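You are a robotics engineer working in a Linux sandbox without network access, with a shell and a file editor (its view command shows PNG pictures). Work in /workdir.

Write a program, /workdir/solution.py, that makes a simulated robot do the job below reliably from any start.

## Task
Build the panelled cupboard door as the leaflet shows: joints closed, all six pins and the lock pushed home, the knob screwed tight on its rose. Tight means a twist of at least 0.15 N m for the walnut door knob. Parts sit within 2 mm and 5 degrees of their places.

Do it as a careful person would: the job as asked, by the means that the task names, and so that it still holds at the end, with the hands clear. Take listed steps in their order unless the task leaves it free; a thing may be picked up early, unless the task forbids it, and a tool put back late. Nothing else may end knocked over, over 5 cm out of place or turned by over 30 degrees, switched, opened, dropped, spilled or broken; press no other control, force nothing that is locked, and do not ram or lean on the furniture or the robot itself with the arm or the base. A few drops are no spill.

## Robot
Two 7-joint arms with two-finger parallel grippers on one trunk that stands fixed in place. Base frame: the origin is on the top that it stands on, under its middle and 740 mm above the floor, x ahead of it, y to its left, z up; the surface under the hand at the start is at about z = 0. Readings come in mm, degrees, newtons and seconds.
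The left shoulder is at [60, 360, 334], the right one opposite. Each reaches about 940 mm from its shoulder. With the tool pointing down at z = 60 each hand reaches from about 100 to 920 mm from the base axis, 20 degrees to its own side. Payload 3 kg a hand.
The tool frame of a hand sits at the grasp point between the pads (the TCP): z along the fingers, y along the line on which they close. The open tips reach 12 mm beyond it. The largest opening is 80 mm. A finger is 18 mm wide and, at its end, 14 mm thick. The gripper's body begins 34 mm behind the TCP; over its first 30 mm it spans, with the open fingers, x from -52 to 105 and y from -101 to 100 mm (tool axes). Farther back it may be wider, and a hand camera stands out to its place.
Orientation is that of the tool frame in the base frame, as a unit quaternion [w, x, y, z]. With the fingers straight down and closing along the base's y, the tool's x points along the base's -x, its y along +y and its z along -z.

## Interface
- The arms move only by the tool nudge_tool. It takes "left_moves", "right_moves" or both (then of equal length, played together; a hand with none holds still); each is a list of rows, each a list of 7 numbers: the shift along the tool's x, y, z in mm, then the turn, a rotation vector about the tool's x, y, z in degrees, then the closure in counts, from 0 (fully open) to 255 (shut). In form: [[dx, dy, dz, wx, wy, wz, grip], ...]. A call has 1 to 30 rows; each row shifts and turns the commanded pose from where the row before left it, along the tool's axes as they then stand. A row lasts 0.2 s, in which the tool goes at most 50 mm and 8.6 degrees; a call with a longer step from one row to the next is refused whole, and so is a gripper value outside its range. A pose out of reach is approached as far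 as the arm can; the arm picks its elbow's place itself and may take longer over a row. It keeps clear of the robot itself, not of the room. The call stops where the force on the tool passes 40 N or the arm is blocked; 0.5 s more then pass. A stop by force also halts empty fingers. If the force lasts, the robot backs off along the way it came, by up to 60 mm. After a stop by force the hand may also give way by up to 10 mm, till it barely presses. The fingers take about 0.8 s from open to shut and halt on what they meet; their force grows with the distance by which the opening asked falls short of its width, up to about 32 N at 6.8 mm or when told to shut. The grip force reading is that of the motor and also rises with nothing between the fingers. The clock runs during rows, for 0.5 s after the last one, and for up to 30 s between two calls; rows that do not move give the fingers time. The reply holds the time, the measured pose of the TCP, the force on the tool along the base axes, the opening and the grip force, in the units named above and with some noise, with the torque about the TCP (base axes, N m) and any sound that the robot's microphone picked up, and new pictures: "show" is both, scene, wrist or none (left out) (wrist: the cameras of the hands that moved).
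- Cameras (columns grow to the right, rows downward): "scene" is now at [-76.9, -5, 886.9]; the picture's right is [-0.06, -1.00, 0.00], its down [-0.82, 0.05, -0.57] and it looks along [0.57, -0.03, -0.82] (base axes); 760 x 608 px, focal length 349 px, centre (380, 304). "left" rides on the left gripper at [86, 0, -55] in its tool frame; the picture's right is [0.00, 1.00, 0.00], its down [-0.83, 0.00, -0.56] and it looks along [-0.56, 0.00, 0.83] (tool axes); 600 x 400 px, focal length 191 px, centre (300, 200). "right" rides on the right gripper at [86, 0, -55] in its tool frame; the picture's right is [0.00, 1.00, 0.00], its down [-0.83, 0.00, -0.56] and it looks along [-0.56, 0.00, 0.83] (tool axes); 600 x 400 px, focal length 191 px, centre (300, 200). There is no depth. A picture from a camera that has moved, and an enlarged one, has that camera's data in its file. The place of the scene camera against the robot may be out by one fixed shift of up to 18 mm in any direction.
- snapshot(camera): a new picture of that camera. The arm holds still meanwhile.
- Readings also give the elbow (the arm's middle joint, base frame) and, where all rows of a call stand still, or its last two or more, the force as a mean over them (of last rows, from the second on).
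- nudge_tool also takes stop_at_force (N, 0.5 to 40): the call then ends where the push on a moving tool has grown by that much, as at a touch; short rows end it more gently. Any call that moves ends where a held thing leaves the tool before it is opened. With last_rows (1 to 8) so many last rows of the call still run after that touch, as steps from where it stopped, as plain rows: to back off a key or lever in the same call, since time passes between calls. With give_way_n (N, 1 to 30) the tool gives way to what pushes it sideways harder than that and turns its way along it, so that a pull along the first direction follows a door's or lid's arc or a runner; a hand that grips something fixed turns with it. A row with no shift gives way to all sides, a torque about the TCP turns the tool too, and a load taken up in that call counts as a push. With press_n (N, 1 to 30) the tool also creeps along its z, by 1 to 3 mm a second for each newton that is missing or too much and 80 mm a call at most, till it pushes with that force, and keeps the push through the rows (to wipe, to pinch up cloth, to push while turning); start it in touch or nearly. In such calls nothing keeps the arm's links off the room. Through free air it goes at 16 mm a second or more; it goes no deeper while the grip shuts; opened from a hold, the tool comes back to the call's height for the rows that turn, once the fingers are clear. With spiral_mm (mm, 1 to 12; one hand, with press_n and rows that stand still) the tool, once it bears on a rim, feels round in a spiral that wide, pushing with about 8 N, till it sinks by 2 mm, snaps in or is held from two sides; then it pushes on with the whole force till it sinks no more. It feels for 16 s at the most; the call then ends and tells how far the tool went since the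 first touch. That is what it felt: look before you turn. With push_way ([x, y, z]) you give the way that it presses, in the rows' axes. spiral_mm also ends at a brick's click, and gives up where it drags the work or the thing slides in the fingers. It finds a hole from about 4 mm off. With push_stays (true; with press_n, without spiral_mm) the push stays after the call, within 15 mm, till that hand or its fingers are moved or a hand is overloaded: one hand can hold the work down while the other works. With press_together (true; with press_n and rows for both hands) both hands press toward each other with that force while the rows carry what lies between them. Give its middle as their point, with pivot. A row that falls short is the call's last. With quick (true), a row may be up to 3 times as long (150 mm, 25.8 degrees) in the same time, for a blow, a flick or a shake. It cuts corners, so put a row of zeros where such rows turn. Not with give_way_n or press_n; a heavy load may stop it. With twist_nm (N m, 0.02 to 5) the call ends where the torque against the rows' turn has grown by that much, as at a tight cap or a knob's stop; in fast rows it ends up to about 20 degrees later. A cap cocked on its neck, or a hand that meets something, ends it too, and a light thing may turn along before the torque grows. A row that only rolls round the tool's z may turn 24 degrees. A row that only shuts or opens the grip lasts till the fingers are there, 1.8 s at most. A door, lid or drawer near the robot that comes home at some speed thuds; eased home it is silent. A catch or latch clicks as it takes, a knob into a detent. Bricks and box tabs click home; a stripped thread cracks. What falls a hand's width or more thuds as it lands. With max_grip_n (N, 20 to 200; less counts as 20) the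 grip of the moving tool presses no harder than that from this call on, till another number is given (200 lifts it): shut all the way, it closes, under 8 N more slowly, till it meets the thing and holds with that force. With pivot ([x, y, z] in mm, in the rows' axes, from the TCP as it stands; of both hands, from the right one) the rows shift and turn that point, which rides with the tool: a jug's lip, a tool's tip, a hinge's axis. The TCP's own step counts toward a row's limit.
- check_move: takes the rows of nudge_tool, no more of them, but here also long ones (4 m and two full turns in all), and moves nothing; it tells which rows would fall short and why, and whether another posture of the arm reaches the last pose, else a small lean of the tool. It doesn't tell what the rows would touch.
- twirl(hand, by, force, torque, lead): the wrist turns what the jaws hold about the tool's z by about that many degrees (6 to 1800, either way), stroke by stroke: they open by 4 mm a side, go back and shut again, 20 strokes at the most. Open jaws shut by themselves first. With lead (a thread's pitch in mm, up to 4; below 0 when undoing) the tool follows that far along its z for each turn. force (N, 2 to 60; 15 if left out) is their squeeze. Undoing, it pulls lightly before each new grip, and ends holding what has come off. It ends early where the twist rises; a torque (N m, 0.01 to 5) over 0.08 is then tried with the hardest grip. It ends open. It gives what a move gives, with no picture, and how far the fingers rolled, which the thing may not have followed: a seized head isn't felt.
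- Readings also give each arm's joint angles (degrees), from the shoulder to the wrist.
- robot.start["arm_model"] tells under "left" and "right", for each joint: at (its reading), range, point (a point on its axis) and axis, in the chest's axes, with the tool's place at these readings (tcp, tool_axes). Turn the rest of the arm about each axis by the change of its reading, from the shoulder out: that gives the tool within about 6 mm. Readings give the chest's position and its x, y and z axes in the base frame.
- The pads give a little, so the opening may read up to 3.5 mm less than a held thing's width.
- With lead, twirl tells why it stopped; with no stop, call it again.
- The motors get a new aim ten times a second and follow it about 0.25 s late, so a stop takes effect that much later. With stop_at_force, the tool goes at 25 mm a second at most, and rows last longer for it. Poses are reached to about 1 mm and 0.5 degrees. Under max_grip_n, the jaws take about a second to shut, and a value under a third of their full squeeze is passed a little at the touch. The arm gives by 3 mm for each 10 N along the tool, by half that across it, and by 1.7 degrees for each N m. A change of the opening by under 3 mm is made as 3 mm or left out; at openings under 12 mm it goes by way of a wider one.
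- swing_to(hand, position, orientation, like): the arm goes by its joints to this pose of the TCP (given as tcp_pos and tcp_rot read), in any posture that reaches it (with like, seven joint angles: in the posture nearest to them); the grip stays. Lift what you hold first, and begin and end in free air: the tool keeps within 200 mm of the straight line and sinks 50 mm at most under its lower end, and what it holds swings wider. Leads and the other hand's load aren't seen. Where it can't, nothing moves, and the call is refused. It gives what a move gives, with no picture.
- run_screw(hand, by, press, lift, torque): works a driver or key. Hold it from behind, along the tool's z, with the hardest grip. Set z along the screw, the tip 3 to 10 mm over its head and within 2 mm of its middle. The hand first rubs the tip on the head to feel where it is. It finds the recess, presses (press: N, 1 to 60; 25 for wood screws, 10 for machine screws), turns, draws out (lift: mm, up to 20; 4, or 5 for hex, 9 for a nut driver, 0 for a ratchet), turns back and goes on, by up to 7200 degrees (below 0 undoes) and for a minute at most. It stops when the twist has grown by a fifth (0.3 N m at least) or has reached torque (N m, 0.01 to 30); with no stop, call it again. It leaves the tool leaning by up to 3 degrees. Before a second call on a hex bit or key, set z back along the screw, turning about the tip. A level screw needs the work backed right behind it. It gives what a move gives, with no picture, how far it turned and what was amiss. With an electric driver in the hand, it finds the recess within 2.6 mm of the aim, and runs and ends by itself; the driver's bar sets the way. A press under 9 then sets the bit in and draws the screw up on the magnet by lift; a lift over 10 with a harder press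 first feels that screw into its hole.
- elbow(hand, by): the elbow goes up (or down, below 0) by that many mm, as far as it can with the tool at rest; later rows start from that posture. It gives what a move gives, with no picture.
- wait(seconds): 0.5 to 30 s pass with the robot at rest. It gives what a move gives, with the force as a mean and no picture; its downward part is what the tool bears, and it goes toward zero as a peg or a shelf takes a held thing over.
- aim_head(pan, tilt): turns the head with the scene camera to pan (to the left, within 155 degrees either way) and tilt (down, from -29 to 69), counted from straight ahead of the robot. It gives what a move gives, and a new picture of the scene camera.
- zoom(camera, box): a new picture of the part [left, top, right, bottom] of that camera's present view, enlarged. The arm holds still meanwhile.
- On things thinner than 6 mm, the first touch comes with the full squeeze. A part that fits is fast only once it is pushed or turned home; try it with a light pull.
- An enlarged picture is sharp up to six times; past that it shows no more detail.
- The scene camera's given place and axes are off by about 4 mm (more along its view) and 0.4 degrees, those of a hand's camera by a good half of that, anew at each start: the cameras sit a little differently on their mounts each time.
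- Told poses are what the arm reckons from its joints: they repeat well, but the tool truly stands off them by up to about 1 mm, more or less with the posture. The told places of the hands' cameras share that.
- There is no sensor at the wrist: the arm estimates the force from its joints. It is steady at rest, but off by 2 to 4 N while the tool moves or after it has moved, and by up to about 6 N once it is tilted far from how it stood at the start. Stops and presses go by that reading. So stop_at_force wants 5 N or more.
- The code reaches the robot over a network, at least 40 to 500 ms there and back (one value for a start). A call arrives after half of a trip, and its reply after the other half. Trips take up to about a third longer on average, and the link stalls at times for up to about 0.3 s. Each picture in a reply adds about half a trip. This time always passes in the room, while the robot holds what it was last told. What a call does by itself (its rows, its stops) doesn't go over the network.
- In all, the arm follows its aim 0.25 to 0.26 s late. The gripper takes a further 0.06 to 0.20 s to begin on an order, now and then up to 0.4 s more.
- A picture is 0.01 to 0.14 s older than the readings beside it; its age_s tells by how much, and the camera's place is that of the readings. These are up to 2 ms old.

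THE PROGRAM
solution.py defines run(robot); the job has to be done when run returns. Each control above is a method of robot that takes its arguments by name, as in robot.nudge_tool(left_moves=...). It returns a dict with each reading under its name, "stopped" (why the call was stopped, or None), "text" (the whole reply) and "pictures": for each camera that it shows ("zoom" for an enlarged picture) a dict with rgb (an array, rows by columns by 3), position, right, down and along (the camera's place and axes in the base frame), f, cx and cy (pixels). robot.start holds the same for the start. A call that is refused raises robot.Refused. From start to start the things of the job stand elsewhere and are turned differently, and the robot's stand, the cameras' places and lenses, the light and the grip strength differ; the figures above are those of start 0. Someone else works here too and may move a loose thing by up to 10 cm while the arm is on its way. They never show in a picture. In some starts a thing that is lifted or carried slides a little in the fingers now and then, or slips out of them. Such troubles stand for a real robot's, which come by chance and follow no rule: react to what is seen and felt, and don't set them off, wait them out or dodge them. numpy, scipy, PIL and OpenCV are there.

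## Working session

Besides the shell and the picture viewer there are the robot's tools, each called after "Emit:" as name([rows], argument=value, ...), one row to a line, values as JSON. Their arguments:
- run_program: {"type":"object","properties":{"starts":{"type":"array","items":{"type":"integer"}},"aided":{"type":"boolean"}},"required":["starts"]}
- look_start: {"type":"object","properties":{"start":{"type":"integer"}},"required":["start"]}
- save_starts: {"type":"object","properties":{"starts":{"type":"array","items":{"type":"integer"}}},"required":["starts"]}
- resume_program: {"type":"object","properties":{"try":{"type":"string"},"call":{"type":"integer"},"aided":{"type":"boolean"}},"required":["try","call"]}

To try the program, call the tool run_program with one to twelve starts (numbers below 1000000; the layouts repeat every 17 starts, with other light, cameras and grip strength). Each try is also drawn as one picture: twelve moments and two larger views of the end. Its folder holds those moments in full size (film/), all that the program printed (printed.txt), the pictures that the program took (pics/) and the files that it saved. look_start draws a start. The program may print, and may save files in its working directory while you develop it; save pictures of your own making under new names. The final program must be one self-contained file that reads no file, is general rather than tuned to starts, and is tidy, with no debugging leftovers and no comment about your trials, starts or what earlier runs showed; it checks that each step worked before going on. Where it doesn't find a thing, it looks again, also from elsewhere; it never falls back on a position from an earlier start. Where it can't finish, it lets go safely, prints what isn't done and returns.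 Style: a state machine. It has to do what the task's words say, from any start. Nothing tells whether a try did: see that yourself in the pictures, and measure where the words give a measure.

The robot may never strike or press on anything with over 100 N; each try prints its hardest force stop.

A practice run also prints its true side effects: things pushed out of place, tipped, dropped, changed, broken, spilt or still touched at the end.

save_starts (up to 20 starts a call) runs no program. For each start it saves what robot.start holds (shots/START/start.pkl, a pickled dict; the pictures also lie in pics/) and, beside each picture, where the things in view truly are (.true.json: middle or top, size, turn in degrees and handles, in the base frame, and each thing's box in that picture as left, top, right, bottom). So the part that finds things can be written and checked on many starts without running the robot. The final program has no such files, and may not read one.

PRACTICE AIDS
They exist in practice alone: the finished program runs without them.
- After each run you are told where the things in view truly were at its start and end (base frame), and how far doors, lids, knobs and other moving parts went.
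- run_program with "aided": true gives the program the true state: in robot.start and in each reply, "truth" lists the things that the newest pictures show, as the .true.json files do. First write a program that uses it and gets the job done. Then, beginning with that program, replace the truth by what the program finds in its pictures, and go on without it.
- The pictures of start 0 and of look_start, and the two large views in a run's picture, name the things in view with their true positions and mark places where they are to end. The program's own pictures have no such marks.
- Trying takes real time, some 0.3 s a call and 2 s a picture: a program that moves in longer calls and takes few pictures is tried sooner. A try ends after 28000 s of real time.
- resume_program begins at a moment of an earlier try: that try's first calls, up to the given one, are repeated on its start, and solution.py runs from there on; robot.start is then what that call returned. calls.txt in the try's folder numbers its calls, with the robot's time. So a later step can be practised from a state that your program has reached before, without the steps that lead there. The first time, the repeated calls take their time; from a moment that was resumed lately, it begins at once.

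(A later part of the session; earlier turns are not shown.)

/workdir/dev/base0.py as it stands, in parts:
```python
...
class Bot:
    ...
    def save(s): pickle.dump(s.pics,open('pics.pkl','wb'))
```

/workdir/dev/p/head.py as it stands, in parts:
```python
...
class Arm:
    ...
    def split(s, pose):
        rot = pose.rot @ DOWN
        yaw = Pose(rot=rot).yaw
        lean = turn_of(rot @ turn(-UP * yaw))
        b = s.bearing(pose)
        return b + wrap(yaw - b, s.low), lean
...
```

Emit:
run_program(starts=[300,301,302,303,304,305,306,307,308,309,310,311], aided=false)

```text
start 300: the program ran to its end; ended at 1132 s after 698 calls; force stops 0; side effects: none; picture: runs/045_start300/film.png
truly, at the start (base frame, mm): top door rail middle [480.0, -317.0, 19.0], turned -87.0 degrees; narrow door rail middle [501.0, -243.0, 19.0], turned 71.0 degrees; wide door rail middle [480.0, -494.0, 17.0], turned 72.0 degrees; raised walnut panel middle [481.0, 124.0, 19.0], turned 84.0 degrees; raised walnut panel middle [424.0, 264.0, 19.0], turned -152.0 degrees; closing stile middle [641.0, -42.0, 25.0], turned -121.0 degrees; red joint pin middle [562.0, 125.0, 29.0], turned 90.0 degrees; red joint pin middle [562.0, 167.0, 29.0], turned 90.0 degrees; red joint pin middle [562.0, 209.0, 29.0], turned 90.0 degrees; red joint pin middle [604.0, 125.0, 29.0], turned 90.0 degrees; red joint pin middle [604.0, 167.0, 29.0], turned 90.0 degrees; red joint pin middle [604.0, 209.0, 29.0], turned 90.0 degrees; brass lock barrel middle [714.0, 317.0, 23.0], turned 164.0 degrees; brass knob rose middle [672.0, 145.0, 21.0], turned 90.0 degrees; walnut door knob middle [706.0, 244.0, 24.0], turned 54.0 degrees; hanging stile middle [439.0,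 -55.0, 19.0], turned 90.0 degrees
truly, at the end (base frame, mm): top door rail middle [501.0, -144.0, 19.0], turned 90.0 degrees; narrow door rail middle [501.0, -60.0, 19.0], turned 90.0 degrees; wide door rail middle [501.0, 29.0, 19.0], turned 90.0 degrees; raised walnut panel middle [500.0, -20.0, 19.0], turned 91.0 degrees; raised walnut panel middle [500.0, -99.0, 19.0], turned 90.0 degrees; closing stile middle [563.0, -55.0, 25.0], turned 90.0 degrees; red joint pin middle [445.0, -144.0, 29.0], turned 101.0 degrees; red joint pin middle [557.0, -144.0, 29.0], turned 56.0 degrees; red joint pin middle [445.0, 29.0, 29.0], turned 79.0 degrees; red joint pin middle [557.0, 29.0, 29.0], turned 79.0 degrees; red joint pin middle [557.0, -60.0, 29.0], turned 58.0 degrees; red joint pin middle [445.0, -60.0, 29.0], turned 56.0 degrees; brass lock barrel middle [566.0, -15.0, 25.0], turned 90.0 degrees; brass knob rose middle [565.0, -102.0, 31.0], turned 93.0 degrees; walnut door knob middle [565.0, -102.0, 48.0], turned -1.0 degrees
The door is built.

start 301: the program ran to its end; ended at 1050 s after 698 calls; force stops 0; side effects: none; picture: runs/045_start301/film.png
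truly, at the start (base frame, mm): top door rail middle [423.0, -379.0, 19.0], turned 92.0 degrees; narrow door rail middle [480.0, -290.0, 19.0], turned 88.0 degrees; wide door rail middle [445.0, -535.0, 19.0], turned 13.0 degrees; raised walnut panel middle [462.0, 120.0, 19.0], turned -85.0 degrees; raised walnut panel middle [458.0, 200.0, 19.0], turned 86.0 degrees; closing stile middle [630.0, -174.0, 25.0], turned -168.0 degrees; red joint pin middle [562.0, 75.0, 29.0], turned 90.0 degrees; red joint pin middle [562.0, 117.0, 29.0], turned 90.0 degrees; red joint pin middle [562.0, 159.0, 29.0], turned 90.0 degrees; red joint pin middle [604.0, 75.0, 29.0], turned 90.0 degrees; red joint pin middle [604.0, 117.0, 29.0], turned 90.0 degrees; red joint pin middle [604.0, 159.0, 29.0], turned 90.0 degrees; brass lock barrel middle [600.0, 298.0, 23.0], turned -6.0 degrees; brass knob rose middle [672.0, 95.0, 21.0], turned 90.0 degrees; walnut door knob middle [662.0, 148.0, 24.0], turned 117.0 degrees; cupboard door kit board middle [550.0, -105.0, 12.0], turned 90.0 degrees
truly, at the end (base frame, mm): top door rail middle [501.0, -194.0, 19.0], turned 90.0 degrees; narrow door rail middle [501.0, -110.0, 19.0], turned 90.0 degrees; wide door rail middle [501.0, -21.0, 19.0], turned 90.0 degrees; raised walnut panel middle [501.0, -70.0, 19.0], turned -90.0 degrees; raised walnut panel middle [501.0, -150.0, 19.0], turned 90.0 degrees; closing stile middle [563.0, -105.0, 25.0], turned 90.0 degrees; red joint pin middle [557.0, -110.0, 29.0], turned 101.0 degrees; red joint pin middle [557.0, -21.0, 29.0], turned 101.0 degrees; red joint pin middle [445.0, -21.0, 29.0], turned 101.0 degrees; red joint pin middle [445.0, -194.0, 29.0], turned 102.0 degrees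; red joint pin middle [445.0, -110.0, 29.0], turned 79.0 degrees; red joint pin middle [557.0, -194.0, 29.0], turned 56.0 degrees; brass lock barrel middle [566.0, -65.0, 25.0], turned -90.0 degrees; brass knob rose middle [565.0, -153.0, 31.0], turned 120.0 degrees; walnut door knob middle [565.0, -152.0, 48.0], turned 90.0 degrees
The door is built.

start 302: the program ran to its end; ended at 1013 s after 710 calls; force stops 0; side effects: none; picture: runs/045_start302/film.png
truly, at the start (base frame, mm): top door rail middle [480.0, -217.0, 19.0], turned -87.0 degrees; narrow door rail middle [480.0, -140.0, 19.0], turned 88.0 degrees; wide door rail middle [453.0, -347.0, 19.0], turned -30.0 degrees; raised walnut panel middle [458.0, 245.0, 19.0], turned 93.0 degrees; raised walnut panel middle [458.0, 350.0, 19.0], turned 86.0 degrees; closing stile middle [656.0, -104.0, 25.0], turned 91.0 degrees; red joint pin middle [562.0, 225.0, 29.0], turned 90.0 degrees; red joint pin middle [562.0, 267.0, 29.0], turned 90.0 degrees; red joint pin middle [562.0, 309.0, 29.0], turned 90.0 degrees; red joint pin middle [604.0, 225.0, 29.0], turned 90.0 degrees; red joint pin middle [604.0, 267.0, 29.0], turned 90.0 degrees; red joint pin middle [604.0, 309.0, 29.0], turned 90.0 degrees; brass lock barrel middle [580.0, 463.0, 23.0], turned -90.0 degrees; brass knob rose middle [672.0, 245.0, 21.0], turned 90.0 degrees; walnut door knob middle [709.0, 175.0, 24.0], turned -55.0 degrees; cupboard door kit board middle [550.0, 45.0, 12.0], turned 90.0 degrees
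truly, at the end (base frame, mm): top door rail middle [501.0, -43.0, 19.0], turned 90.0 degrees; narrow door rail middle [501.0, 41.0, 19.0], turned 90.0 degrees; wide door rail middle [501.0, 130.0, 19.0], turned 90.0 degrees; raised walnut panel middle [501.0, 81.0, 19.0], turned 91.0 degrees; raised walnut panel middle [501.0, 1.0, 19.0], turned 91.0 degrees; closing stile middle [563.0, 46.0, 25.0], turned 90.0 degrees; red joint pin middle [445.0, 130.0, 29.0], turned 56.0 degrees; red joint pin middle [445.0, -44.0, 29.0], turned 57.0 degrees; red joint pin middle [445.0, 41.0, 29.0], turned 57.0 degrees; red joint pin middle [557.0, 41.0, 29.0], turned 57.0 degrees; red joint pin middle [557.0, 130.0, 29.0], turned 57.0 degrees; red joint pin middle [557.0, -43.0, 29.0], turned 56.0 degrees; brass lock barrel middle [566.0, 86.0, 25.0], turned -90.0 degrees; brass knob rose middle [566.0, -1.0, 31.0], turned 63.0 degrees; walnut door knob middle [565.0, -1.0, 48.0], turned -88.0 degrees
The door is built.

start 303: the program ran to its end; ended at 1048 s after 716 calls; force stops 0; side effects: none; picture: runs/045_start303/film.png
truly, at the start (base frame, mm): top door rail middle [480.0, -267.0, 19.0], turned -87.0 degrees; narrow door rail middle [480.0, -190.0, 19.0], turned 88.0 degrees; wide door rail middle [440.0, -392.0, 19.0], turned 18.0 degrees; raised walnut panel middle [485.0, 194.0, 19.0], turned 97.0 degrees; raised walnut panel middle [410.0, 295.0, 19.0], turned 120.0 degrees; closing stile middle [655.0, -336.0, 25.0], turned 67.0 degrees; red joint pin middle [562.0, 175.0, 29.0], turned 90.0 degrees; red joint pin middle [562.0, 217.0, 29.0], turned 90.0 degrees; red joint pin middle [562.0, 259.0, 29.0], turned 90.0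 degrees; red joint pin middle [604.0, 175.0, 29.0], turned 90.0 degrees; red joint pin middle [604.0, 217.0, 29.0], turned 90.0 degrees; red joint pin middle [604.0, 259.0, 29.0], turned 90.0 degrees; brass lock barrel middle [550.0, 406.0, 23.0], turned -121.0 degrees; brass knob rose middle [672.0, 195.0, 21.0], turned 90.0 degrees; walnut door knob middle [581.0, 322.0, 24.0], turned -66.0 degrees; cupboard door kit board middle [550.0, -5.0, 12.0], turned 90.0 degrees
truly, at the end (base frame, mm): top door rail middle [501.0, -93.0, 19.0], turned 90.0 degrees; narrow door rail middle [501.0, -9.0, 19.0], turned 90.0 degrees; wide door rail middle [501.0, 80.0, 19.0], turned 90.0 degrees; raised walnut panel middle [500.0, 31.0, 19.0], turned 90.0 degrees; raised walnut panel middle [500.0, -49.0, 19.0], turned 90.0 degrees; closing stile middle [563.0, -5.0, 25.0], turned 90.0 degrees; red joint pin middle [556.0, 80.0, 29.0], turned 80.0 degrees; red joint pin middle [556.0, -10.0, 29.0], turned 56.0 degrees; red joint pin middle [557.0, -94.0, 29.0], turned 56.0 degrees; red joint pin middle [445.0, 80.0, 29.0], turned 56.0 degrees; red joint pin middle [445.0, -10.0, 29.0], turned 57.0 degrees; red joint pin middle [445.0, -93.0, 29.0], turned 80.0 degrees; brass lock barrel middle [565.0, 35.0, 25.0], turned -90.0 degrees; brass knob rose middle [565.0, -51.0, 31.0], turned 91.0 degrees; walnut door knob middle [565.0, -52.0, 48.0], turned -122.0 degrees
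The door is built.

start 304: the program ran to its end; ended at 1226 s after 767 calls; force stops 0; side effects: none; picture: runs/045_start304/film.png
truly, at the start (base frame, mm): top door rail middle [480.0, -417.0, 19.0], turned -87.0 degrees; narrow door rail middle [480.0, -340.0, 19.0], turned 88.0 degrees; wide door rail middle [422.0, -548.0, 19.0], turned 4.0 degrees; raised walnut panel middle [509.0, 40.0, 19.0], turned -172.0 degrees; raised walnut panel middle [458.0, 150.0, 19.0], turned 86.0 degrees; closing stile middle [598.0, -506.0, 25.0], turned -95.0 degrees; red joint pin middle [562.0, 25.0, 29.0], turned 90.0 degrees; red joint pin middle [562.0, 67.0, 29.0], turned 90.0 degrees; red joint pin middle [562.0, 109.0, 29.0], turned 90.0 degrees; red joint pin middle [604.0, 25.0, 29.0], turned 90.0 degrees; red joint pin middle [604.0, 67.0, 29.0], turned 90.0 degrees; red joint pin middle [604.0, 109.0, 29.0], turned 90.0 degrees; brass lock barrel middle [666.0, -143.0, 23.0], turned 156.0 degrees; brass knob rose middle [672.0, 45.0, 21.0], turned 90.0 degrees; walnut door knob middle [607.0, 171.0, 24.0], turned 103.0 degrees; hanging stile middle [439.0, -155.0, 19.0], turned 90.0 degrees
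truly, at the end (base frame, mm): top door rail middle [501.0, -244.0, 19.0], turned 90.0 degrees; narrow door rail middle [501.0, -160.0, 19.0], turned 90.0 degrees; wide door rail middle [502.0, -71.0, 19.0], turned 90.0 degrees; raised walnut panel middle [502.0, -121.0, 19.0], turned 89.0 degrees; raised walnut panel middle [501.0, -200.0, 19.0], turned 89.0 degrees; closing stile middle [564.0, -155.0, 25.0], turned 90.0 degrees; red joint pin middle [446.0, -71.0, 29.0], turned 100.0 degrees; red joint pin middle [445.0, -160.0, 29.0], turned 89.0 degrees; red joint pin middle [557.0, -244.0, 29.0], turned 56.0 degrees; red joint pin middle [445.0, -244.0, 29.0], turned 56.0 degrees; red joint pin middle [557.0, -160.0, 29.0], turned 56.0 degrees; red joint pin middle [558.0, -71.0, 29.0], turned 79.0 degrees; brass lock barrel middle [567.0, -115.0, 25.0], turned -90.0 degrees; brass knob rose middle [566.0, -202.0, 31.0], turned 61.0 degrees; walnut door knob middle [565.0, -202.0, 48.0], turned 15.0 degrees; hanging stile middle [439.0, -155.0, 19.0], turned 90.0 degrees
The door is built.

start 305: the program ran to its end; ended at 1077 s after 719 calls; force stops 0; side effects: none; picture: runs/045_start305/film.png
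truly, at the start (base frame, mm): top door rail middle [430.0, -267.0, 19.0], turned -87.0 degrees; narrow door rail middle [395.0, -191.0, 19.0], turned 90.0 degrees; wide door rail middle [375.0, -394.0, 19.0], turned -64.0 degrees; raised walnut panel middle [408.0, 195.0, 19.0], turned 93.0 degrees; raised walnut panel middle [438.0, 304.0, 19.0], turned -43.0 degrees; closing stile middle [594.0, -236.0, 25.0], turned 128.0 degrees; red joint pin middle [512.0, 175.0, 29.0], turned 90.0 degrees; red joint pin middle [512.0, 217.0, 29.0], turned 90.0 degrees; red joint pin middle [512.0, 259.0, 29.0], turned 90.0 degrees; red joint pin middle [554.0, 175.0, 29.0], turned 90.0 degrees; red joint pin middle [554.0, 217.0, 29.0], turned 90.0 degrees; red joint pin middle [554.0, 259.0, 29.0], turned 90.0 degrees; brass lock barrel middle [524.0, 365.0, 23.0], turned 169.0 degrees; brass knob rose middle [622.0, 195.0, 21.0], turned 90.0 degrees; walnut door knob middle [613.0, 93.0, 24.0], turned 155.0 degrees; cupboard door kit board middle [500.0, -5.0, 12.0], turned 90.0 degrees
truly, at the end (base frame, mm): top door rail middle [451.0, -94.0, 19.0], turned 90.0 degrees; narrow door rail middle [451.0, -10.0, 19.0], turned 90.0 degrees; wide door rail middle [452.0, 78.0, 19.0], turned 90.0 degrees; raised walnut panel middle [451.0, -50.0, 19.0], turned 90.0 degrees; raised walnut panel middle [451.0, 30.0, 19.0], turned -90.0 degrees; closing stile middle [513.0, -6.0, 25.0], turned 90.0 degrees; red joint pin middle [507.0, -11.0, 29.0], turned 58.0 degrees; red joint pin middle [396.0, 79.0, 29.0], turned 91.0 degrees; red joint pin middle [395.0, -94.0, 29.0], turned 60.0 degrees; red joint pin middle [508.0, 78.0, 29.0], turned 56.0 degrees; red joint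 pin middle [507.0, -95.0, 29.0], turned 56.0 degrees; red joint pin middle [396.0, -10.0, 29.0], turned 59.0 degrees; brass lock barrel middle [517.0, 34.0, 25.0], turned 89.0 degrees; brass knob rose middle [516.0, -52.0, 31.0], turned 90.0 degrees; walnut door knob middle [515.0, -53.0, 48.0], turned 84.0 degrees
The door is built.

start 306: the program ran to its end; ended at 1142 s after 772 calls; force stops 0; side effects: none; picture: runs/045_start306/film.png
truly, at the start (base frame, mm): top door rail middle [480.0, -217.0, 19.0], turned -87.0 degrees; narrow door rail middle [480.0, -140.0, 19.0], turned 88.0 degrees; wide door rail middle [425.0, -343.0, 19.0], turned -169.0 degrees; raised walnut panel middle [423.0, 252.0, 19.0], turned -67.0 degrees; raised walnut panel middle [509.0, 362.0, 19.0], turned 82.0 degrees; closing stile middle [662.0, -324.0, 25.0], turned 62.0 degrees; red joint pin middle [562.0, 225.0, 29.0], turned 90.0 degrees; red joint pin middle [562.0, 267.0, 29.0], turned 90.0 degrees; red joint pin middle [562.0, 309.0, 29.0], turned 90.0 degrees; red joint pin middle [604.0, 225.0, 29.0], turned 90.0 degrees; red joint pin middle [604.0, 267.0, 29.0], turned 90.0 degrees; red joint pin middle [604.0, 309.0, 29.0], turned 90.0 degrees; brass lock barrel middle [729.0, 204.0, 14.0], turned -127.0 degrees; brass knob rose middle [672.0, 245.0, 21.0], turned 90.0 degrees; walnut door knob middle [669.0, 426.0, 24.0], turned 119.0 degrees; cupboard door kit board middle [550.0, 45.0, 12.0], turned 90.0 degrees
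truly, at the end (base frame, mm): top door rail middle [501.0, -44.0, 19.0], turned 90.0 degrees; narrow door rail middle [501.0, 40.0, 19.0], turned 90.0 degrees; wide door rail middle [501.0, 129.0, 19.0], turned 90.0 degrees; raised walnut panel middle [501.0, 80.0, 19.0], turned -90.0 degrees; raised walnut panel middle [501.0, 0.0, 19.0], turned 91.0 degrees; closing stile middle [563.0, 45.0, 25.0], turned 90.0 degrees; red joint pin middle [445.0, -44.0, 29.0], turned 96.0 degrees; red joint pin middle [556.0, 41.0, 29.0], turned 57.0 degrees; red joint pin middle [444.0, 129.0, 29.0], turned 57.0 degrees; red joint pin middle [557.0, 129.0, 29.0], turned 101.0 degrees; red joint pin middle [557.0, -43.0, 29.0], turned 57.0 degrees; red joint pin middle [445.0, 40.0, 29.0], turned 57.0 degrees; brass lock barrel middle [565.0, 86.0, 25.0], turned -90.0 degrees; brass knob rose middle [564.0, -2.0, 31.0], turned 89.0 degrees; walnut door knob middle [565.0, -2.0, 48.0], turned 66.0 degrees
The door is built.

start 307: the program ran to its end; ended at 1097 s after 706 calls; force stops 0; side effects: none; picture: runs/045_start307/film.png
truly, at the start (base frame, mm): top door rail middle [480.0, -217.0, 19.0], turned -87.0 degrees; narrow door rail middle [480.0, -140.0, 19.0], turned 88.0 degrees; wide door rail middle [479.0, -373.0, 19.0], turned -62.0 degrees; raised walnut panel middle [417.0, 249.0, 19.0], turned 111.0 degrees; raised walnut panel middle [458.0, 350.0, 19.0], turned 86.0 degrees; closing stile middle [629.0, 31.0, 25.0], turned -87.0 degrees; red joint pin middle [562.0, 225.0, 29.0], turned 90.0 degrees; red joint pin middle [562.0, 267.0, 29.0], turned 90.0 degrees; red joint pin middle [562.0, 309.0, 29.0], turned 90.0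 degrees; red joint pin middle [604.0, 225.0, 29.0], turned 90.0 degrees; red joint pin middle [604.0, 267.0, 29.0], turned 90.0 degrees; red joint pin middle [604.0, 309.0, 29.0], turned 90.0 degrees; brass lock barrel middle [716.0, 175.0, 23.0], turned -89.0 degrees; brass knob rose middle [672.0, 245.0, 21.0], turned 90.0 degrees; walnut door knob middle [640.0, 444.0, 24.0], turned 173.0 degrees; cupboard door kit board middle [550.0, 45.0, 12.0], turned 90.0 degrees
truly, at the end (base frame, mm): top door rail middle [501.0, -44.0, 19.0], turned 90.0 degrees; narrow door rail middle [501.0, 40.0, 19.0], turned 90.0 degrees; wide door rail middle [501.0, 129.0, 19.0], turned 90.0 degrees; raised walnut panel middle [501.0, 81.0, 19.0], turned 90.0 degrees; raised walnut panel middle [502.0, 1.0, 19.0], turned 90.0 degrees; closing stile middle [563.0, 45.0, 25.0], turned 90.0 degrees; red joint pin middle [445.0, 40.0, 29.0], turned 56.0 degrees; red joint pin middle [557.0, 129.0, 29.0], turned 57.0 degrees; red joint pin middle [445.0, 130.0, 29.0], turned 57.0 degrees; red joint pin middle [445.0, -43.0, 29.0], turned 56.0 degrees; red joint pin middle [557.0, 40.0, 29.0], turned 57.0 degrees; red joint pin middle [557.0, -45.0, 29.0], turned 56.0 degrees; brass lock barrel middle [566.0, 85.0, 25.0], turned -90.0 degrees; brass knob rose middle [565.0, -2.0, 31.0], turned 93.0 degrees; walnut door knob middle [565.0, -2.0, 48.0], turned 118.0 degrees
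The door is built.

start 308: the program ran to its end; ended at 1199 s after 737 calls; force stops 0; side effects: none; picture: runs/045_start308/film.png
truly, at the start (base frame, mm): top door rail middle [430.0, -267.0, 19.0], turned -87.0 degrees; narrow door rail middle [430.0, -190.0, 19.0], turned 88.0 degrees; wide door rail middle [351.0, -399.0, 19.0], turned 31.0 degrees; raised walnut panel middle [431.0, 198.0, 19.0], turned 64.0 degrees; raised walnut panel middle [365.0, 308.0, 19.0], turned -80.0 degrees; closing stile middle [578.0, -346.0, 25.0], turned 106.0 degrees; red joint pin middle [512.0, 175.0, 29.0], turned 90.0 degrees; red joint pin middle [512.0, 217.0, 29.0], turned 90.0 degrees; red joint pin middle [512.0, 259.0, 29.0], turned 90.0 degrees; red joint pin middle [554.0, 175.0, 29.0], turned 90.0 degrees; red joint pin middle [554.0, 217.0, 29.0], turned 90.0 degrees; red joint pin middle [554.0, 259.0, 29.0], turned 90.0 degrees; brass lock barrel middle [566.0, 312.0, 23.0], turned 3.0 degrees; brass knob rose middle [622.0, 195.0, 21.0], turned 90.0 degrees; walnut door knob middle [509.0, 413.0, 24.0], turned -90.0 degrees; cupboard door kit board middle [500.0, -5.0, 12.0], turned 90.0 degrees
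truly, at the end (base frame, mm): top door rail middle [451.0, -94.0, 19.0], turned 90.0 degrees; narrow door rail middle [451.0, -10.0, 19.0], turned 90.0 degrees; wide door rail middle [451.0, 79.0, 19.0], turned 90.0 degrees; raised walnut panel middle [451.0, 30.0, 19.0], turned 91.0 degrees; raised walnut panel middle [451.0, -49.0, 19.0], turned -90.0 degrees; closing stile middle [513.0, -5.0, 25.0], turned 90.0 degrees; red joint pin middle [507.0, -94.0, 29.0], turned 56.0 degrees; red joint pin middle [395.0, 79.0, 29.0], turned 79.0 degrees; red joint pin middle [395.0, -94.0, 29.0], turned 101.0 degrees; red joint pin middle [507.0, -10.0, 29.0], turned 57.0 degrees; red joint pin middle [507.0, 79.0, 29.0], turned 57.0 degrees; red joint pin middle [395.0, -10.0, 29.0], turned 79.0 degrees; brass lock barrel middle [516.0, 35.0, 25.0], turned -90.0 degrees; brass knob rose middle [515.0, -52.0, 31.0], turned 92.0 degrees; walnut door knob middle [515.0, -52.0, 48.0], turned -147.0 degrees
The door is built.

start 309: the program ran to its end; ended at 1022 s after 690 calls; force stops 0; side effects: none; picture: runs/045_start309/film.png
truly, at the start (base frame, mm): top door rail middle [480.0, -317.0, 19.0], turned -87.0 degrees; narrow door rail middle [480.0, -240.0, 19.0], turned 88.0 degrees; wide door rail middle [556.0, -452.0, 19.0], turned -74.0 degrees; raised walnut panel middle [458.0, 145.0, 19.0], turned 93.0 degrees; raised walnut panel middle [458.0, 250.0, 19.0], turned 86.0 degrees; closing stile middle [640.0, -268.0, 25.0], turned -77.0 degrees; red joint pin middle [562.0, 125.0, 29.0], turned 90.0 degrees; red joint pin middle [562.0, 167.0, 29.0], turned 90.0 degrees; red joint pin middle [562.0, 209.0, 29.0], turned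 90.0 degrees; red joint pin middle [604.0, 125.0, 29.0], turned 90.0 degrees; red joint pin middle [604.0, 167.0, 29.0], turned 90.0 degrees; red joint pin middle [604.0, 209.0, 29.0], turned 90.0 degrees; brass lock barrel middle [667.0, 322.0, 23.0], turned 173.0 degrees; brass knob rose middle [672.0, 145.0, 21.0], turned 90.0 degrees; walnut door knob middle [692.0, 86.0, 24.0], turned 111.0 degrees; cupboard door kit board middle [550.0, -55.0, 12.0], turned 90.0 degrees
truly, at the end (base frame, mm): top door rail middle [500.0, -143.0, 19.0], turned 90.0 degrees; narrow door rail middle [501.0, -59.0, 19.0], turned 90.0 degrees; wide door rail middle [500.0, 30.0, 19.0], turned 90.0 degrees; raised walnut panel middle [500.0, -19.0, 19.0], turned 91.0 degrees; raised walnut panel middle [500.0, -99.0, 19.0], turned 91.0 degrees; closing stile middle [563.0, -55.0, 25.0], turned 90.0 degrees; red joint pin middle [556.0, -144.0, 29.0], turned 56.0 degrees; red joint pin middle [557.0, 29.0, 29.0], turned 57.0 degrees; red joint pin middle [445.0, -144.0, 29.0], turned 57.0 degrees; red joint pin middle [445.0, 30.0, 29.0], turned 87.0 degrees; red joint pin middle [557.0, -60.0, 29.0], turned 57.0 degrees; red joint pin middle [445.0, -60.0, 29.0], turned 60.0 degrees; brass lock barrel middle [566.0, -15.0, 25.0], turned 90.0 degrees; brass knob rose middle [565.0, -102.0, 31.0], turned 92.0 degrees; walnut door knob middle [565.0, -102.0, 48.0], turned 87.0 degrees
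The door is built.

start 310: the program ran to its end; ended at 1028 s after 682 calls; force stops 0; side effects: none; picture: runs/045_start310/film.png
truly, at the start (base frame, mm): top door rail middle [423.0, -322.0, 19.0], turned 164.0 degrees; narrow door rail middle [480.0, -190.0, 19.0], turned 88.0 degrees; wide door rail middle [550.0, -411.0, 19.0], turned -175.0 degrees; raised walnut panel middle [426.0, 188.0, 19.0], turned -92.0 degrees; raised walnut panel middle [409.0, 313.0, 19.0], turned 107.0 degrees; closing stile middle [628.0, -59.0, 25.0], turned 97.0 degrees; red joint pin middle [562.0, 175.0, 29.0], turned 90.0 degrees; red joint pin middle [562.0, 217.0, 29.0], turned 90.0 degrees; red joint pin middle [562.0, 259.0, 29.0], turned 90.0 degrees; red joint pin middle [604.0, 175.0, 29.0], turned 90.0 degrees; red joint pin middle [604.0, 217.0, 29.0], turned 90.0 degrees; red joint pin middle [604.0, 259.0, 29.0], turned 90.0 degrees; brass lock barrel middle [625.0, 413.0, 23.0], turned -45.0 degrees; brass knob rose middle [672.0, 195.0, 21.0], turned 90.0 degrees; walnut door knob middle [610.0, 127.0, 24.0], turned 168.0 degrees; cupboard door kit board middle [550.0, -5.0, 12.0], turned 90.0 degrees
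truly, at the end (base frame, mm): top door rail middle [501.0, -95.0, 19.0], turned 90.0 degrees; narrow door rail middle [501.0, -10.0, 19.0], turned 90.0 degrees; wide door rail middle [501.0, 79.0, 19.0], turned 90.0 degrees; raised walnut panel middle [501.0, 30.0, 19.0], turned -90.0 degrees; raised walnut panel middle [501.0, -50.0, 19.0], turned 89.0 degrees; closing stile middle [563.0, -5.0, 25.0], turned 90.0 degrees; red joint pin middle [444.0, 79.0, 29.0], turned 56.0 degrees; red joint pin middle [556.0, -11.0, 29.0], turned 56.0 degrees; red joint pin middle [445.0, -10.0, 29.0], turned 56.0 degrees; red joint pin middle [557.0, 79.0, 29.0], turned 79.0 degrees; red joint pin middle [556.0, -95.0, 29.0], turned 56.0 degrees; red joint pin middle [445.0, -94.0, 29.0], turned 56.0 degrees; brass lock barrel middle [565.0, 35.0, 25.0], turned -89.0 degrees; brass knob rose middle [564.0, -52.0, 31.0], turned 89.0 degrees; walnut door knob middle [565.0, -52.0, 48.0], turned 106.0 degrees
The door is built.

start 311: the program ran to its end; ended at 1098 s after 670 calls; force stops 0; side effects: none; picture: runs/045_start311/film.png
truly, at the start (base frame, mm): top door rail middle [480.0, -217.0, 19.0], turned -87.0 degrees; narrow door rail middle [461.0, -151.0, 19.0], turned -87.0 degrees; wide door rail middle [510.0, -371.0, 19.0], turned 124.0 degrees; raised walnut panel middle [458.0, 245.0, 19.0], turned 93.0 degrees; raised walnut panel middle [441.0, 361.0, 19.0], turned -8.0 degrees; closing stile middle [632.0, -286.0, 25.0], turned -97.0 degrees; red joint pin middle [562.0, 225.0, 29.0], turned 90.0 degrees; red joint pin middle [562.0, 267.0, 29.0], turned 90.0 degrees; red joint pin middle [562.0, 309.0, 29.0], turned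 90.0 degrees; red joint pin middle [604.0, 225.0, 29.0], turned 90.0 degrees; red joint pin middle [604.0, 267.0, 29.0], turned 90.0 degrees; red joint pin middle [604.0, 309.0, 29.0], turned 90.0 degrees; brass lock barrel middle [730.0, 150.0, 14.0], turned 83.0 degrees; brass knob rose middle [672.0, 245.0, 21.0], turned 90.0 degrees; walnut door knob middle [699.0, 1.0, 24.0], turned -87.0 degrees; cupboard door kit board middle [550.0, 45.0, 12.0], turned 90.0 degrees
truly, at the end (base frame, mm): top door rail middle [501.0, -44.0, 19.0], turned 90.0 degrees; narrow door rail middle [501.0, 40.0, 19.0], turned -90.0 degrees; wide door rail middle [501.0, 129.0, 19.0], turned 90.0 degrees; raised walnut panel middle [501.0, 80.0, 19.0], turned 90.0 degrees; raised walnut panel middle [501.0, 0.0, 19.0], turned -89.0 degrees; closing stile middle [563.0, 45.0, 25.0], turned 90.0 degrees; red joint pin middle [445.0, 129.0, 29.0], turned 56.0 degrees; red joint pin middle [445.0, -44.0, 29.0], turned 60.0 degrees; red joint pin middle [445.0, 40.0, 29.0], turned 58.0 degrees; red joint pin middle [556.0, 40.0, 29.0], turned 57.0 degrees; red joint pin middle [556.0, 129.0, 29.0], turned 56.0 degrees; red joint pin middle [556.0, -44.0, 29.0], turned 56.0 degrees; brass lock barrel middle [565.0, 86.0, 25.0], turned 91.0 degrees; brass knob rose middle [564.0, -2.0, 31.0], turned 86.0 degrees; walnut door knob middle [565.0, -2.0, 48.0], turned -114.0 degrees
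The door is built.
```

```bash
cd /workdir && ls runs/045_start300 runs/045_start300/film | head -40; head -c 1500 runs/045_start300/calls.txt; echo; tail -25 runs/045_start300/calls.txt | cut -c1-220; cat runs/045_start300/printed.txt
```

```text
runs/045_start300:
calls.txt
film
film.png
pics
printed.txt
solution.py

runs/045_start300/film:
00_0s.png
01_37s.png
02_85s.png
03_131s.png
04_195s.png
05_282s.png
06_349s.png
07_481s.png
08_667s.png
09_824s.png
10_985s.png
11_1132s.png
1 0.1 s check_move
2 2.4 s nudge_tool
3 2.6 s check_move
4 5.7 s nudge_tool
5 5.8 s snapshot
6 6.3 s zoom
7 6.5 s zoom
8 7.2 s check_move
9 11.8 s nudge_tool
10 12.0 s zoom
11 12.4 s check_move
12 15.7 s nudge_tool
13 15.9 s zoom
14 16.3 s check_move
15 19.6 s nudge_tool
16 19.7 s zoom
17 20.2 s check_move
18 23.4 s nudge_tool
19 23.6 s zoom
20 24.2 s check_move
21 30.8 s nudge_tool
22 33.3 s swing_to
23 33.5 s check_move
24 37.2 s nudge_tool
25 37.4 s zoom
26 37.8 s check_move
27 41.1 s nudge_tool
28 41.2 s zoom
29 41.7 s check_move
30 45.0 s nudge_tool
31 45.1 s zoom
32 45.6 s check_move
33 48.9 s nudge_tool
34 49.0 s zoom
35 49.6 s check_move
36 56.0 s nudge_tool
37 57.8 s swing_to
38 58.0 s snapshot
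39 58.5 s zoom
40 58.7 s zoom
41 59.3 s zoom
42 59.6 s zoom
43 72.4 s check_move
44 73.5 s check_move
45 73.8 s check_move
46 78.2 s nudge_tool
47 78.3 s zoom
48 78.9 s check_move
49 80.2 s nudge_tool
50 80.4 s check_move
51 82.0 s nudge_tool
52 85.1 s nudge_tool
53 86.7 s nudge_tool
54 86.9 s check_move
55 91.1 s nudge_tool
56 91.3 s zoom
57 91.6 s check_move
58 92.8 s nudge_tool
59 95.3 s nudge_tool
60 97.5 s nudge_tool
61 98.6 s nudge_tool
62 98.8 s check_move
63 102.7 s nudge_tool
64 102.9 s zoom
65 103.1 s zoom
66 116.0 s check_move
67 116.2 s check_move
68 118.9 s nudge_tool
69 119.1 s zoom
70 119.9 s check_move
71 121.0 s nudge_tool
72 121.1 s check_move
73 122.4 s nudge_tool
74 125.5 s nudge_tool
75 126.6 s nudge_tool
76 126.8 s check_move
77 130.6 s nudge_tool
78 130.
674 1095.5 s nudge_tool
675 1096.6 s nudge_tool
676 1098.8 s nudge_tool
677 1099.9 s nudge_tool
678 1100.2 s check_move
679 1100.4 s check_move
680 1102.5 s nudge_tool
681 1102.6 s zoom
682 1102.9 s check_move
683 1103.1 s check_move
684 1106.4 s nudge_tool
685 1107.4 s nudge_tool
686 1110.5 s nudge_tool
687 1112.7 s nudge_tool
688 1113.8 s nudge_tool
689 1114.0 s check_move
690 1114.2 s check_move
691 1118.1 s nudge_tool
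692 1118.2 s zoom
693 1119.9 s nudge_tool
694 1120.1 s check_move
695 1121.2 s nudge_tool
696 1121.4 s check_move
697 1126.9 s nudge_tool
698 1131.5 s swing_to
The door is built.
```

View /workdir/runs/045_start304/film.png

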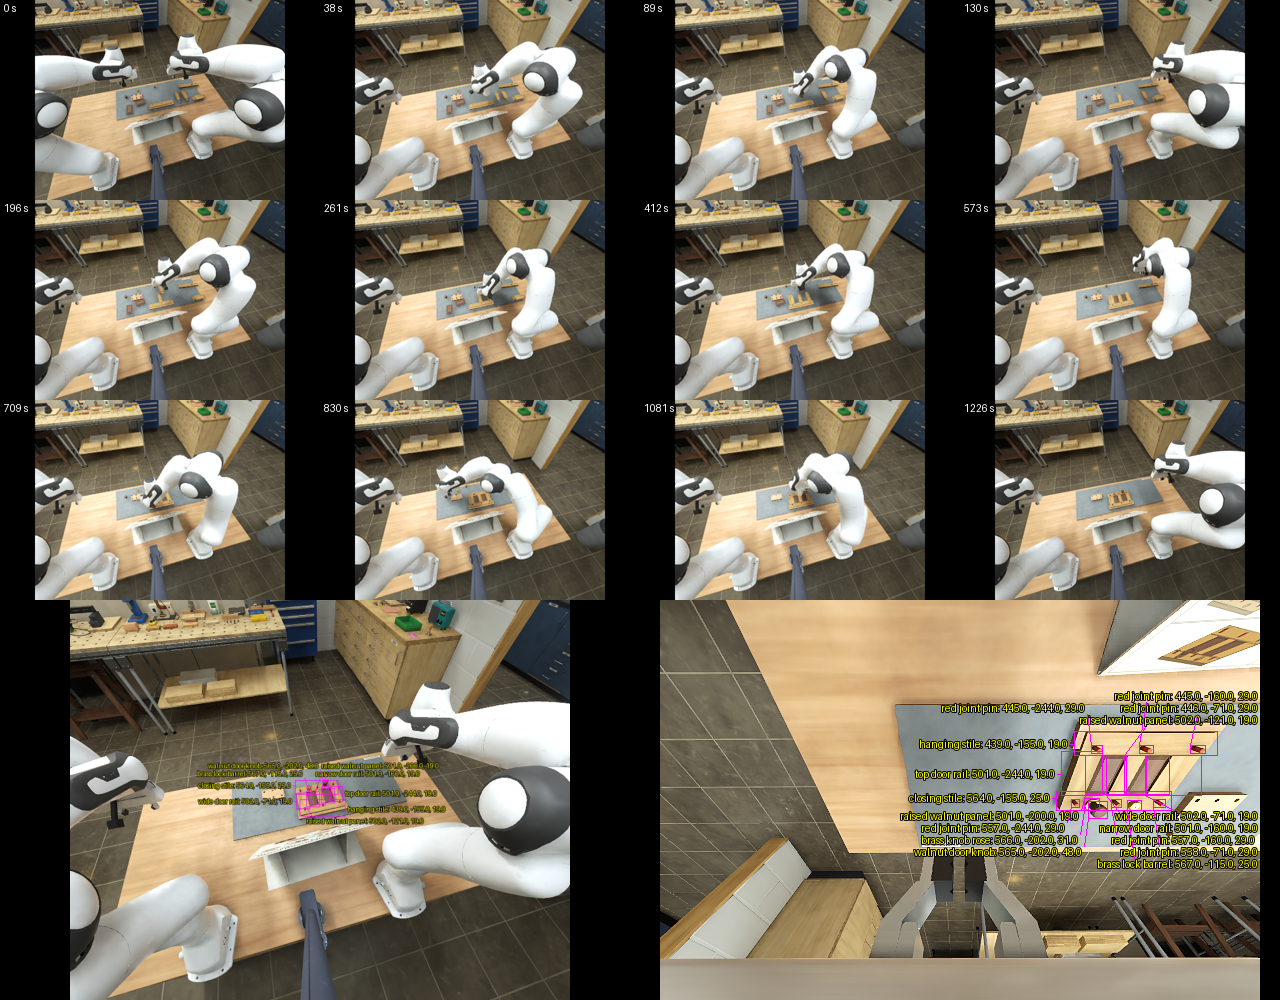

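```bash
cd /workdir && for d in runs/045_start*; do echo -n "$d  snapshots at: "; grep snapshot $d/calls.txt | awk '{printf "%s(%ss) ",$1,$2}'; echo -n " twirls: "; grep -c twirl $d/calls.txt; cmp $d/solution.py solution.py; done; ls runs/045_start300/pics | wc -l; ls runs/045_start300/pics | tail -8
cat > tmp/check45.py <<'EOF'
import numpy as np
# hanging stile (x,y); rails top,narrow,wide; panels; closing; pins; lock; rose; knob ; lock yaw
E={300:((439,-55),[(501,-144),(501,-60),(501,29)],[(500,-99),(500,-20)],(563,-55),[(445,-144),(445,-60),(445,29),(557,-144),(557,-60),(557,29)],(566,-15),(565,-102),(565,-102)),
301:((439,-105),[(501,-194),(501,-110),(501,-21)],[(501,-150),(501,-70)],(563,-105),[(445,-194),(445,-110),(445,-21),(557,-194),(557,-110),(557,-21)],(566,-65),(565,-153),(565,-152)),
302:((439,45),[(501,-43),(501,41),(501,130)],[(501,1),(501,81)],(563,46),[(445,-44),(445,41),(445,130),(557,-43),(557,41),(557,130)],(566,86),(566,-1),(565,-1)),
303:((439,-5),[(501,-93),(501,-9),(501,80)],[(500,-49),(500,31)],(563,-5),[(445,-93),(445,-10),(445,80),(557,-94),(556,-10),(556,80)],(565,35),(565,-51),(565,-52)),
304:((439,-155),[(501,-244),(501,-160),(502,-71)],[(501,-200),(502,-121)],(564,-155),[(445,-244),(445,-160),(446,-71),(557,-244),(557,-160),(558,-71)],(567,-115),(566,-202),(565,-202)),
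305:((389,-5),[(451,-94),(451,-10),(452,78)],[(451,-50),(451,30)],(513,-6),[(395,-94),(396,-10),(396,79),(507,-95),(507,-11),(508,78)],(517,34),(516,-52),(515,-53)),
306:((439,45),[(501,-44),(501,40),(501,129)],[(501,0),(501,80)],(563,45),[(445,-44),(445,40),(444,129),(557,-43),(556,41),(557,129)],(565,86),(564,-2),(565,-2)),
307:((439,45),[(501,-44),(501,40),(501,129)],[(502,1),(501,81)],(563,45),[(445,-43),(445,40),(445,130),(557,-45),(557,40),(557,129)],(566,85),(565,-2),(565,-2)),
308:((389,-5),[(451,-94),(451,-10),(451,79)],[(451,-49),(451,30)],(513,-5),[(395,-94),(395,-10),(395,79),(507,-94),(507,-10),(507,79)],(516,35),(515,-52),(515,-52)),
309:((439,-55),[(500,-143),(501,-59),(500,30)],[(500,-99),(500,-19)],(563,-55),[(445,-144),(445,-60),(445,30),(556,-144),(557,-60),(557,29)],(566,-15),(565,-102),(565,-102)),
310:((439,-5),[(501,-95),(501,-10),(501,79)],[(501,-50),(501,30)],(563,-5),[(445,-94),(445,-10),(444,79),(556,-95),(556,-11),(557,79)],(565,35),(564,-52),(565,-52)),
311:((439,45),[(501,-44),(501,40),(501,129)],[(501,0),(501,80)],(563,45),[(445,-44),(445,40),(445,129),(556,-44),(556,40),(556,129)],(565,86),(564,-2),(565,-2))}
H=[(62,-89),(62,-5),(62,84),(62,-45),(62,35),(124,0),(6,-89),(6,-5),(6,84),(118,-89),(118,-5),(118,84),(127,40),(127,-47),(127,-47)]
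N='top narrow wide panel panel closing pin pin pin pin pin pin lock rose knob'.split()
for s,(h,r,p,c,pins,l,ro,k) in E.items():
    d=np.array([*r,*p,c,*pins,l,ro,k])-h-np.array(H); n=np.linalg.norm(d,axis=1)
    print(s,'worst',N[n.argmax()],d[n.argmax()],round(n.max(),1),'| rose',d[-2],'knob',d[-1],'lock',d[-3],'closing',d[5])
EOF
python3 tmp/check45.py
```

```text
runs/045_start300  snapshots at: 5(5.8s) 38(58.0s)  twirls: 3
runs/045_start301  snapshots at: 5(6.2s) 38(56.2s)  twirls: 3
runs/045_start302  snapshots at: 5(5.1s) 38(55.8s)  twirls: 3
runs/045_start303  snapshots at: 5(5.1s) 38(55.5s) 102(142.2s) 322(437.8s)  twirls: 3
runs/045_start304  snapshots at: 5(6.2s) 38(59.5s) 124(183.6s) 141(211.8s)  twirls: 3
runs/045_start305  snapshots at: 5(5.7s) 38(55.0s) 104(148.0s)  twirls: 3
runs/045_start306  snapshots at: 5(5.5s) 38(55.0s) 260(359.0s) 277(383.8s)  twirls: 3
runs/045_start307  snapshots at: 5(5.5s) 38(59.1s)  twirls: 3
runs/045_start308  snapshots at: 5(6.5s) 38(63.2s)  twirls: 3
runs/045_start309  snapshots at: 5(5.4s) 38(55.0s)  twirls: 3
runs/045_start310  snapshots at: 5(5.5s) 38(54.8s)  twirls: 3
runs/045_start311  snapshots at: 5(6.2s) 38(62.8s)  twirls: 3
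276
717_zoom.json
717_zoom.png
721_zoom.json
721_zoom.png
733_zoom.json
733_zoom.png
745_zoom.json
745_zoom.png
300 worst panel [-1  1] 1.4 | rose [-1  0] knob [-1  0] lock [0 0] closing [0 0]
301 worst rose [-1 -1] 1.4 | rose [-1 -1] knob [-1  0] lock [0 0] closing [0 0]
302 worst knob [-1  1] 1.4 | rose [0 1] knob [-1  1] lock [0 1] closing [0 1]
303 worst panel [-1  1] 1.4 | rose [-1  1] knob [-1  0] lock [-1  0] closing [0 0]
304 worst panel [ 1 -1] 1.4 | rose [0 0] knob [-1  0] lock [1 0] closing [1 0]
305 worst wide [ 1 -1] 1.4 | rose [0 0] knob [-1 -1] lock [ 1 -1] closing [ 0 -1]
306 worst rose [-2  0] 2.0 | rose [-2  0] knob [-1  0] lock [-1  1] closing [0 0]
307 worst panel [1 1] 1.4 | rose [-1  0] knob [-1  0] lock [0 0] closing [0 0]
308 worst panel [0 1] 1.0 | rose [-1  0] knob [-1  0] lock [0 0] closing [0 0]
309 worst top [-1  1] 1.4 | rose [-1  0] knob [-1  0] lock [0 0] closing [0 0]
310 worst rose [-2  0] 2.0 | rose [-2  0] knob [-1  0] lock [-1  0] closing [0 0]
311 worst rose [-2  0] 2.0 | rose [-2  0] knob [-1  0] lock [-1  1] closing [0 0]
```

```bash
cd /workdir && cat runs/045_start303/pics/*scene.json | head -c 900; echo; for s in 303 304 305 306; do echo == $s; ls runs/045_start$s/pics | grep png | grep -B5 -A2 scene | tr '\n' ' '; echo; done; for x in "303 88 104" "303 305 324" "304 108 143" "305 90 106" "306 244 279"; do set -- $x; echo "== $1"; sed -n "$2,$3p" runs/045_start$1/calls.txt | awk '{printf "%s:%s:%s ",$1,$2,substr($4,1,5)}'; echo; done
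```

```text
{"position": [-78.1, 0.2, 885.5], "right": [0.0022, -1.0, 0.0], "down": [-0.8286, -0.0018, -0.5598], "along": [0.5598, 0.0012, -0.8286], "f": 329.5, "cx": 380.0, "cy": 304.0, "age_s": 0.044}{"position": [-78.2, 0.2, 885.5], "right": [0.0022, -1.0, 0.0], "down": [-0.8286, -0.0018, -0.5598], "along": [0.5598, 0.0012, -0.8286], "f": 329.5, "cx": 380.0, "cy": 304.0, "age_s": 0.031}{"position": [-78.1, 0.1, 885.5], "right": [0.0022, -1.0, 0.0], "down": [-0.8286, -0.0018, -0.5598], "along": [0.5598, 0.0013, -0.8286], "f": 329.5, "cx": 380.0, "cy": 304.0, "age_s": 0.029}{"position": [-78.2, 0.2, 885.5], "right": [0.0021, -1.0, 0.0], "down": [-0.8286, -0.0018, -0.5598], "along": [0.5598, 0.0012, -0.8286], "f": 329.5, "cx": 380.0, "cy": 304.0, "age_s": 0.038}{"position": [-78.2, 0.2, 885.5], "right": [0.0022, -1.0, 0.0], "down": [-0.8286, -0.0018, -0.5598], "along": [0.5598, 0.0012, -0.8286], "f"
== 303
000_left.png 000_right.png 000_scene.png 006_scene.png 007_zoom.png 008_zoom.png -- 022_zoom.png 030_zoom.png 033_zoom.png 037_zoom.png 040_zoom.png 045_scene.png 046_zoom.png 047_zoom.png -- 094_zoom.png 095_zoom.png 100_zoom.png 103_zoom.png 108_zoom.png 119_scene.png 120_zoom.png 121_zoom.png -- 321_zoom.png 334_zoom.png 337_zoom.png 338_zoom.png 342_zoom.png 357_scene.png 358_zoom.png 359_zoom.png 
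== 304
000_left.png 000_right.png 000_scene.png 006_scene.png 007_zoom.png 008_zoom.png -- 022_zoom.png 030_zoom.png 033_zoom.png 037_zoom.png 040_zoom.png 046_scene.png 047_zoom.png 048_zoom.png -- 105_zoom.png 108_zoom.png 113_zoom.png 124_zoom.png 134_zoom.png 148_scene.png 149_zoom.png 150_zoom.png 151_zoom.png 152_zoom.png 157_zoom.png 160_zoom.png 167_scene.png 168_zoom.png 169_zoom.png 
== 305
000_left.png 000_right.png 000_scene.png 006_scene.png 007_zoom.png 008_zoom.png -- 022_zoom.png 030_zoom.png 033_zoom.png 037_zoom.png 040_zoom.png 045_scene.png 046_zoom.png 047_zoom.png -- 094_zoom.png 095_zoom.png 100_zoom.png 103_zoom.png 108_zoom.png 122_scene.png 123_zoom.png 124_zoom.png 
== 306
000_left.png 000_right.png 000_scene.png 006_scene.png 007_zoom.png 008_zoom.png -- 022_zoom.png 030_zoom.png 033_zoom.png 037_zoom.png 040_zoom.png 045_scene.png 046_zoom.png 047_zoom.png -- 259_zoom.png 260_zoom.png 265_zoom.png 274_zoom.png 284_zoom.png 294_scene.png 295_zoom.png 296_zoom.png 297_zoom.png 298_zoom.png 302_zoom.png 305_zoom.png 312_scene.png 313_zoom.png 314_zoom.png 
== 303
88:130.4:zoom 89:130.9:check 90:131.0:check 91:132.6:nudge 92:132.6:zoom 93:133.0:check 94:134.0:nudge 95:134.0:check 96:135.2:nudge 97:138.1:nudge 98:138.2:check 99:139.7:nudge 100:139.8:check 101:142.2:nudge 102:142.2:snaps 103:142.5:zoom 104:142.6:zoom 
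== 303
305:413.7:check 306:413.8:check 307:416.8:nudge 308:416.9:zoom 309:417.2:check 310:418.4:nudge 311:418.4:check 312:421.6:nudge 313:424.6:nudge 314:426.0:nudge 315:426.1:check 316:431.1:nudge 317:432.0:nudge 318:432.1:check 319:433.1:nudge 320:433.1:check 321:437.7:nudge 322:437.8:snaps 323:438.1:zoom 324:438.2:zoom 
== 304
108:161.9:nudge 109:162.2:check 110:162.5:check 111:164.8:nudge 112:165.0:zoom 113:165.5:check 114:165.7:check 115:167.3:nudge 116:170.4:nudge 117:171.7:nudge 118:173.3:nudge 119:173.6:check 120:175.5:nudge 121:175.7:check 122:181.3:nudge 123:183.3:swing 124:183.6:snaps 125:184.2:zoom 126:184.5:zoom 127:185.1:zoom 128:185.5:zoom 129:192.7:check 130:193.0:check 131:195.9:nudge 132:196.1:zoom 133:196.6:check 134:202.1:nudge 135:202.3:zoom 136:202.8:check 137:203.9:nudge 138:204.1:check 139:209.7:nudge 140:211.6:swing 141:211.8:snaps 142:212.3:zoom 143:212.7:zoom 
== 305
90:132.8:check 91:134.4:nudge 92:134.5:zoom 93:135.0:check 94:136.0:nudge 95:136.1:check 96:137.3:nudge 97:140.4:nudge 98:141.9:nudge 99:143.4:nudge 100:143.5:check 101:145.3:nudge 102:145.5:check 103:147.9:nudge 104:148.0:snaps 105:148.4:zoom 106:148.5:zoom 
== 306
244:340.3:nudge 245:342.7:nudge 246:344.5:nudge 247:346.0:nudge 248:346.1:check 249:346.3:check 250:348.5:nudge 251:348.6:zoom 252:348.9:check 253:349.0:check 254:350.6:nudge 255:353.1:nudge 256:353.2:check 257:354.8:nudge 258:354.9:check 259:358.9:nudge 260:359.0:snaps 261:359.4:zoom 262:359.6:zoom 263:360.0:zoom 264:360.2:zoom 265:363.9:check 266:364.3:check 267:368.9:nudge 268:369.0:zoom 269:369.4:check 270:374.8:nudge 271:374.9:zoom 272:375.1:check 273:376.1:nudge 274:376.3:check 275:381.7:nudge 276:383.6:swing 277:383.8:snaps 278:384.1:zoom 279:384.5:zoom 
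```

```bash
cd /workdir && cat > tmp/sheet45.py <<'EOF'
import sys
from PIL import Image, ImageDraw
rows=[r.split() for r in sys.argv[2:]]
W,H=400,280
im=Image.new('RGB',(W*max(len(r)-1 for r in rows),H*len(rows)))
for j,r in enumerate(rows):
    for i,n in enumerate(r[1:]):
        p=Image.open(f'runs/{r[0]}/pics/{n}_zoom.png').convert('RGB'); p.thumbnail((W,H))
        ImageDraw.Draw(p).text((4,4),f'{r[0][-3:]} #{n}',fill=(255,0,0)); im.paste(p,(i*W,j*H))
im.save(sys.argv[1])
EOF
python3 tmp/sheet45.py tmp/rec_a.png "045_start303 103 108 122 123" "045_start303 338 342 360 361" "045_start305 103 108 125 126"; python3 tmp/sheet45.py tmp/rec_b.png "045_start304 124 134 152 157" "045_start304 160 171 113 151" "045_start306 274 284 297 302" "045_start306 305 315 265 298"
```

```text
(no output)
```

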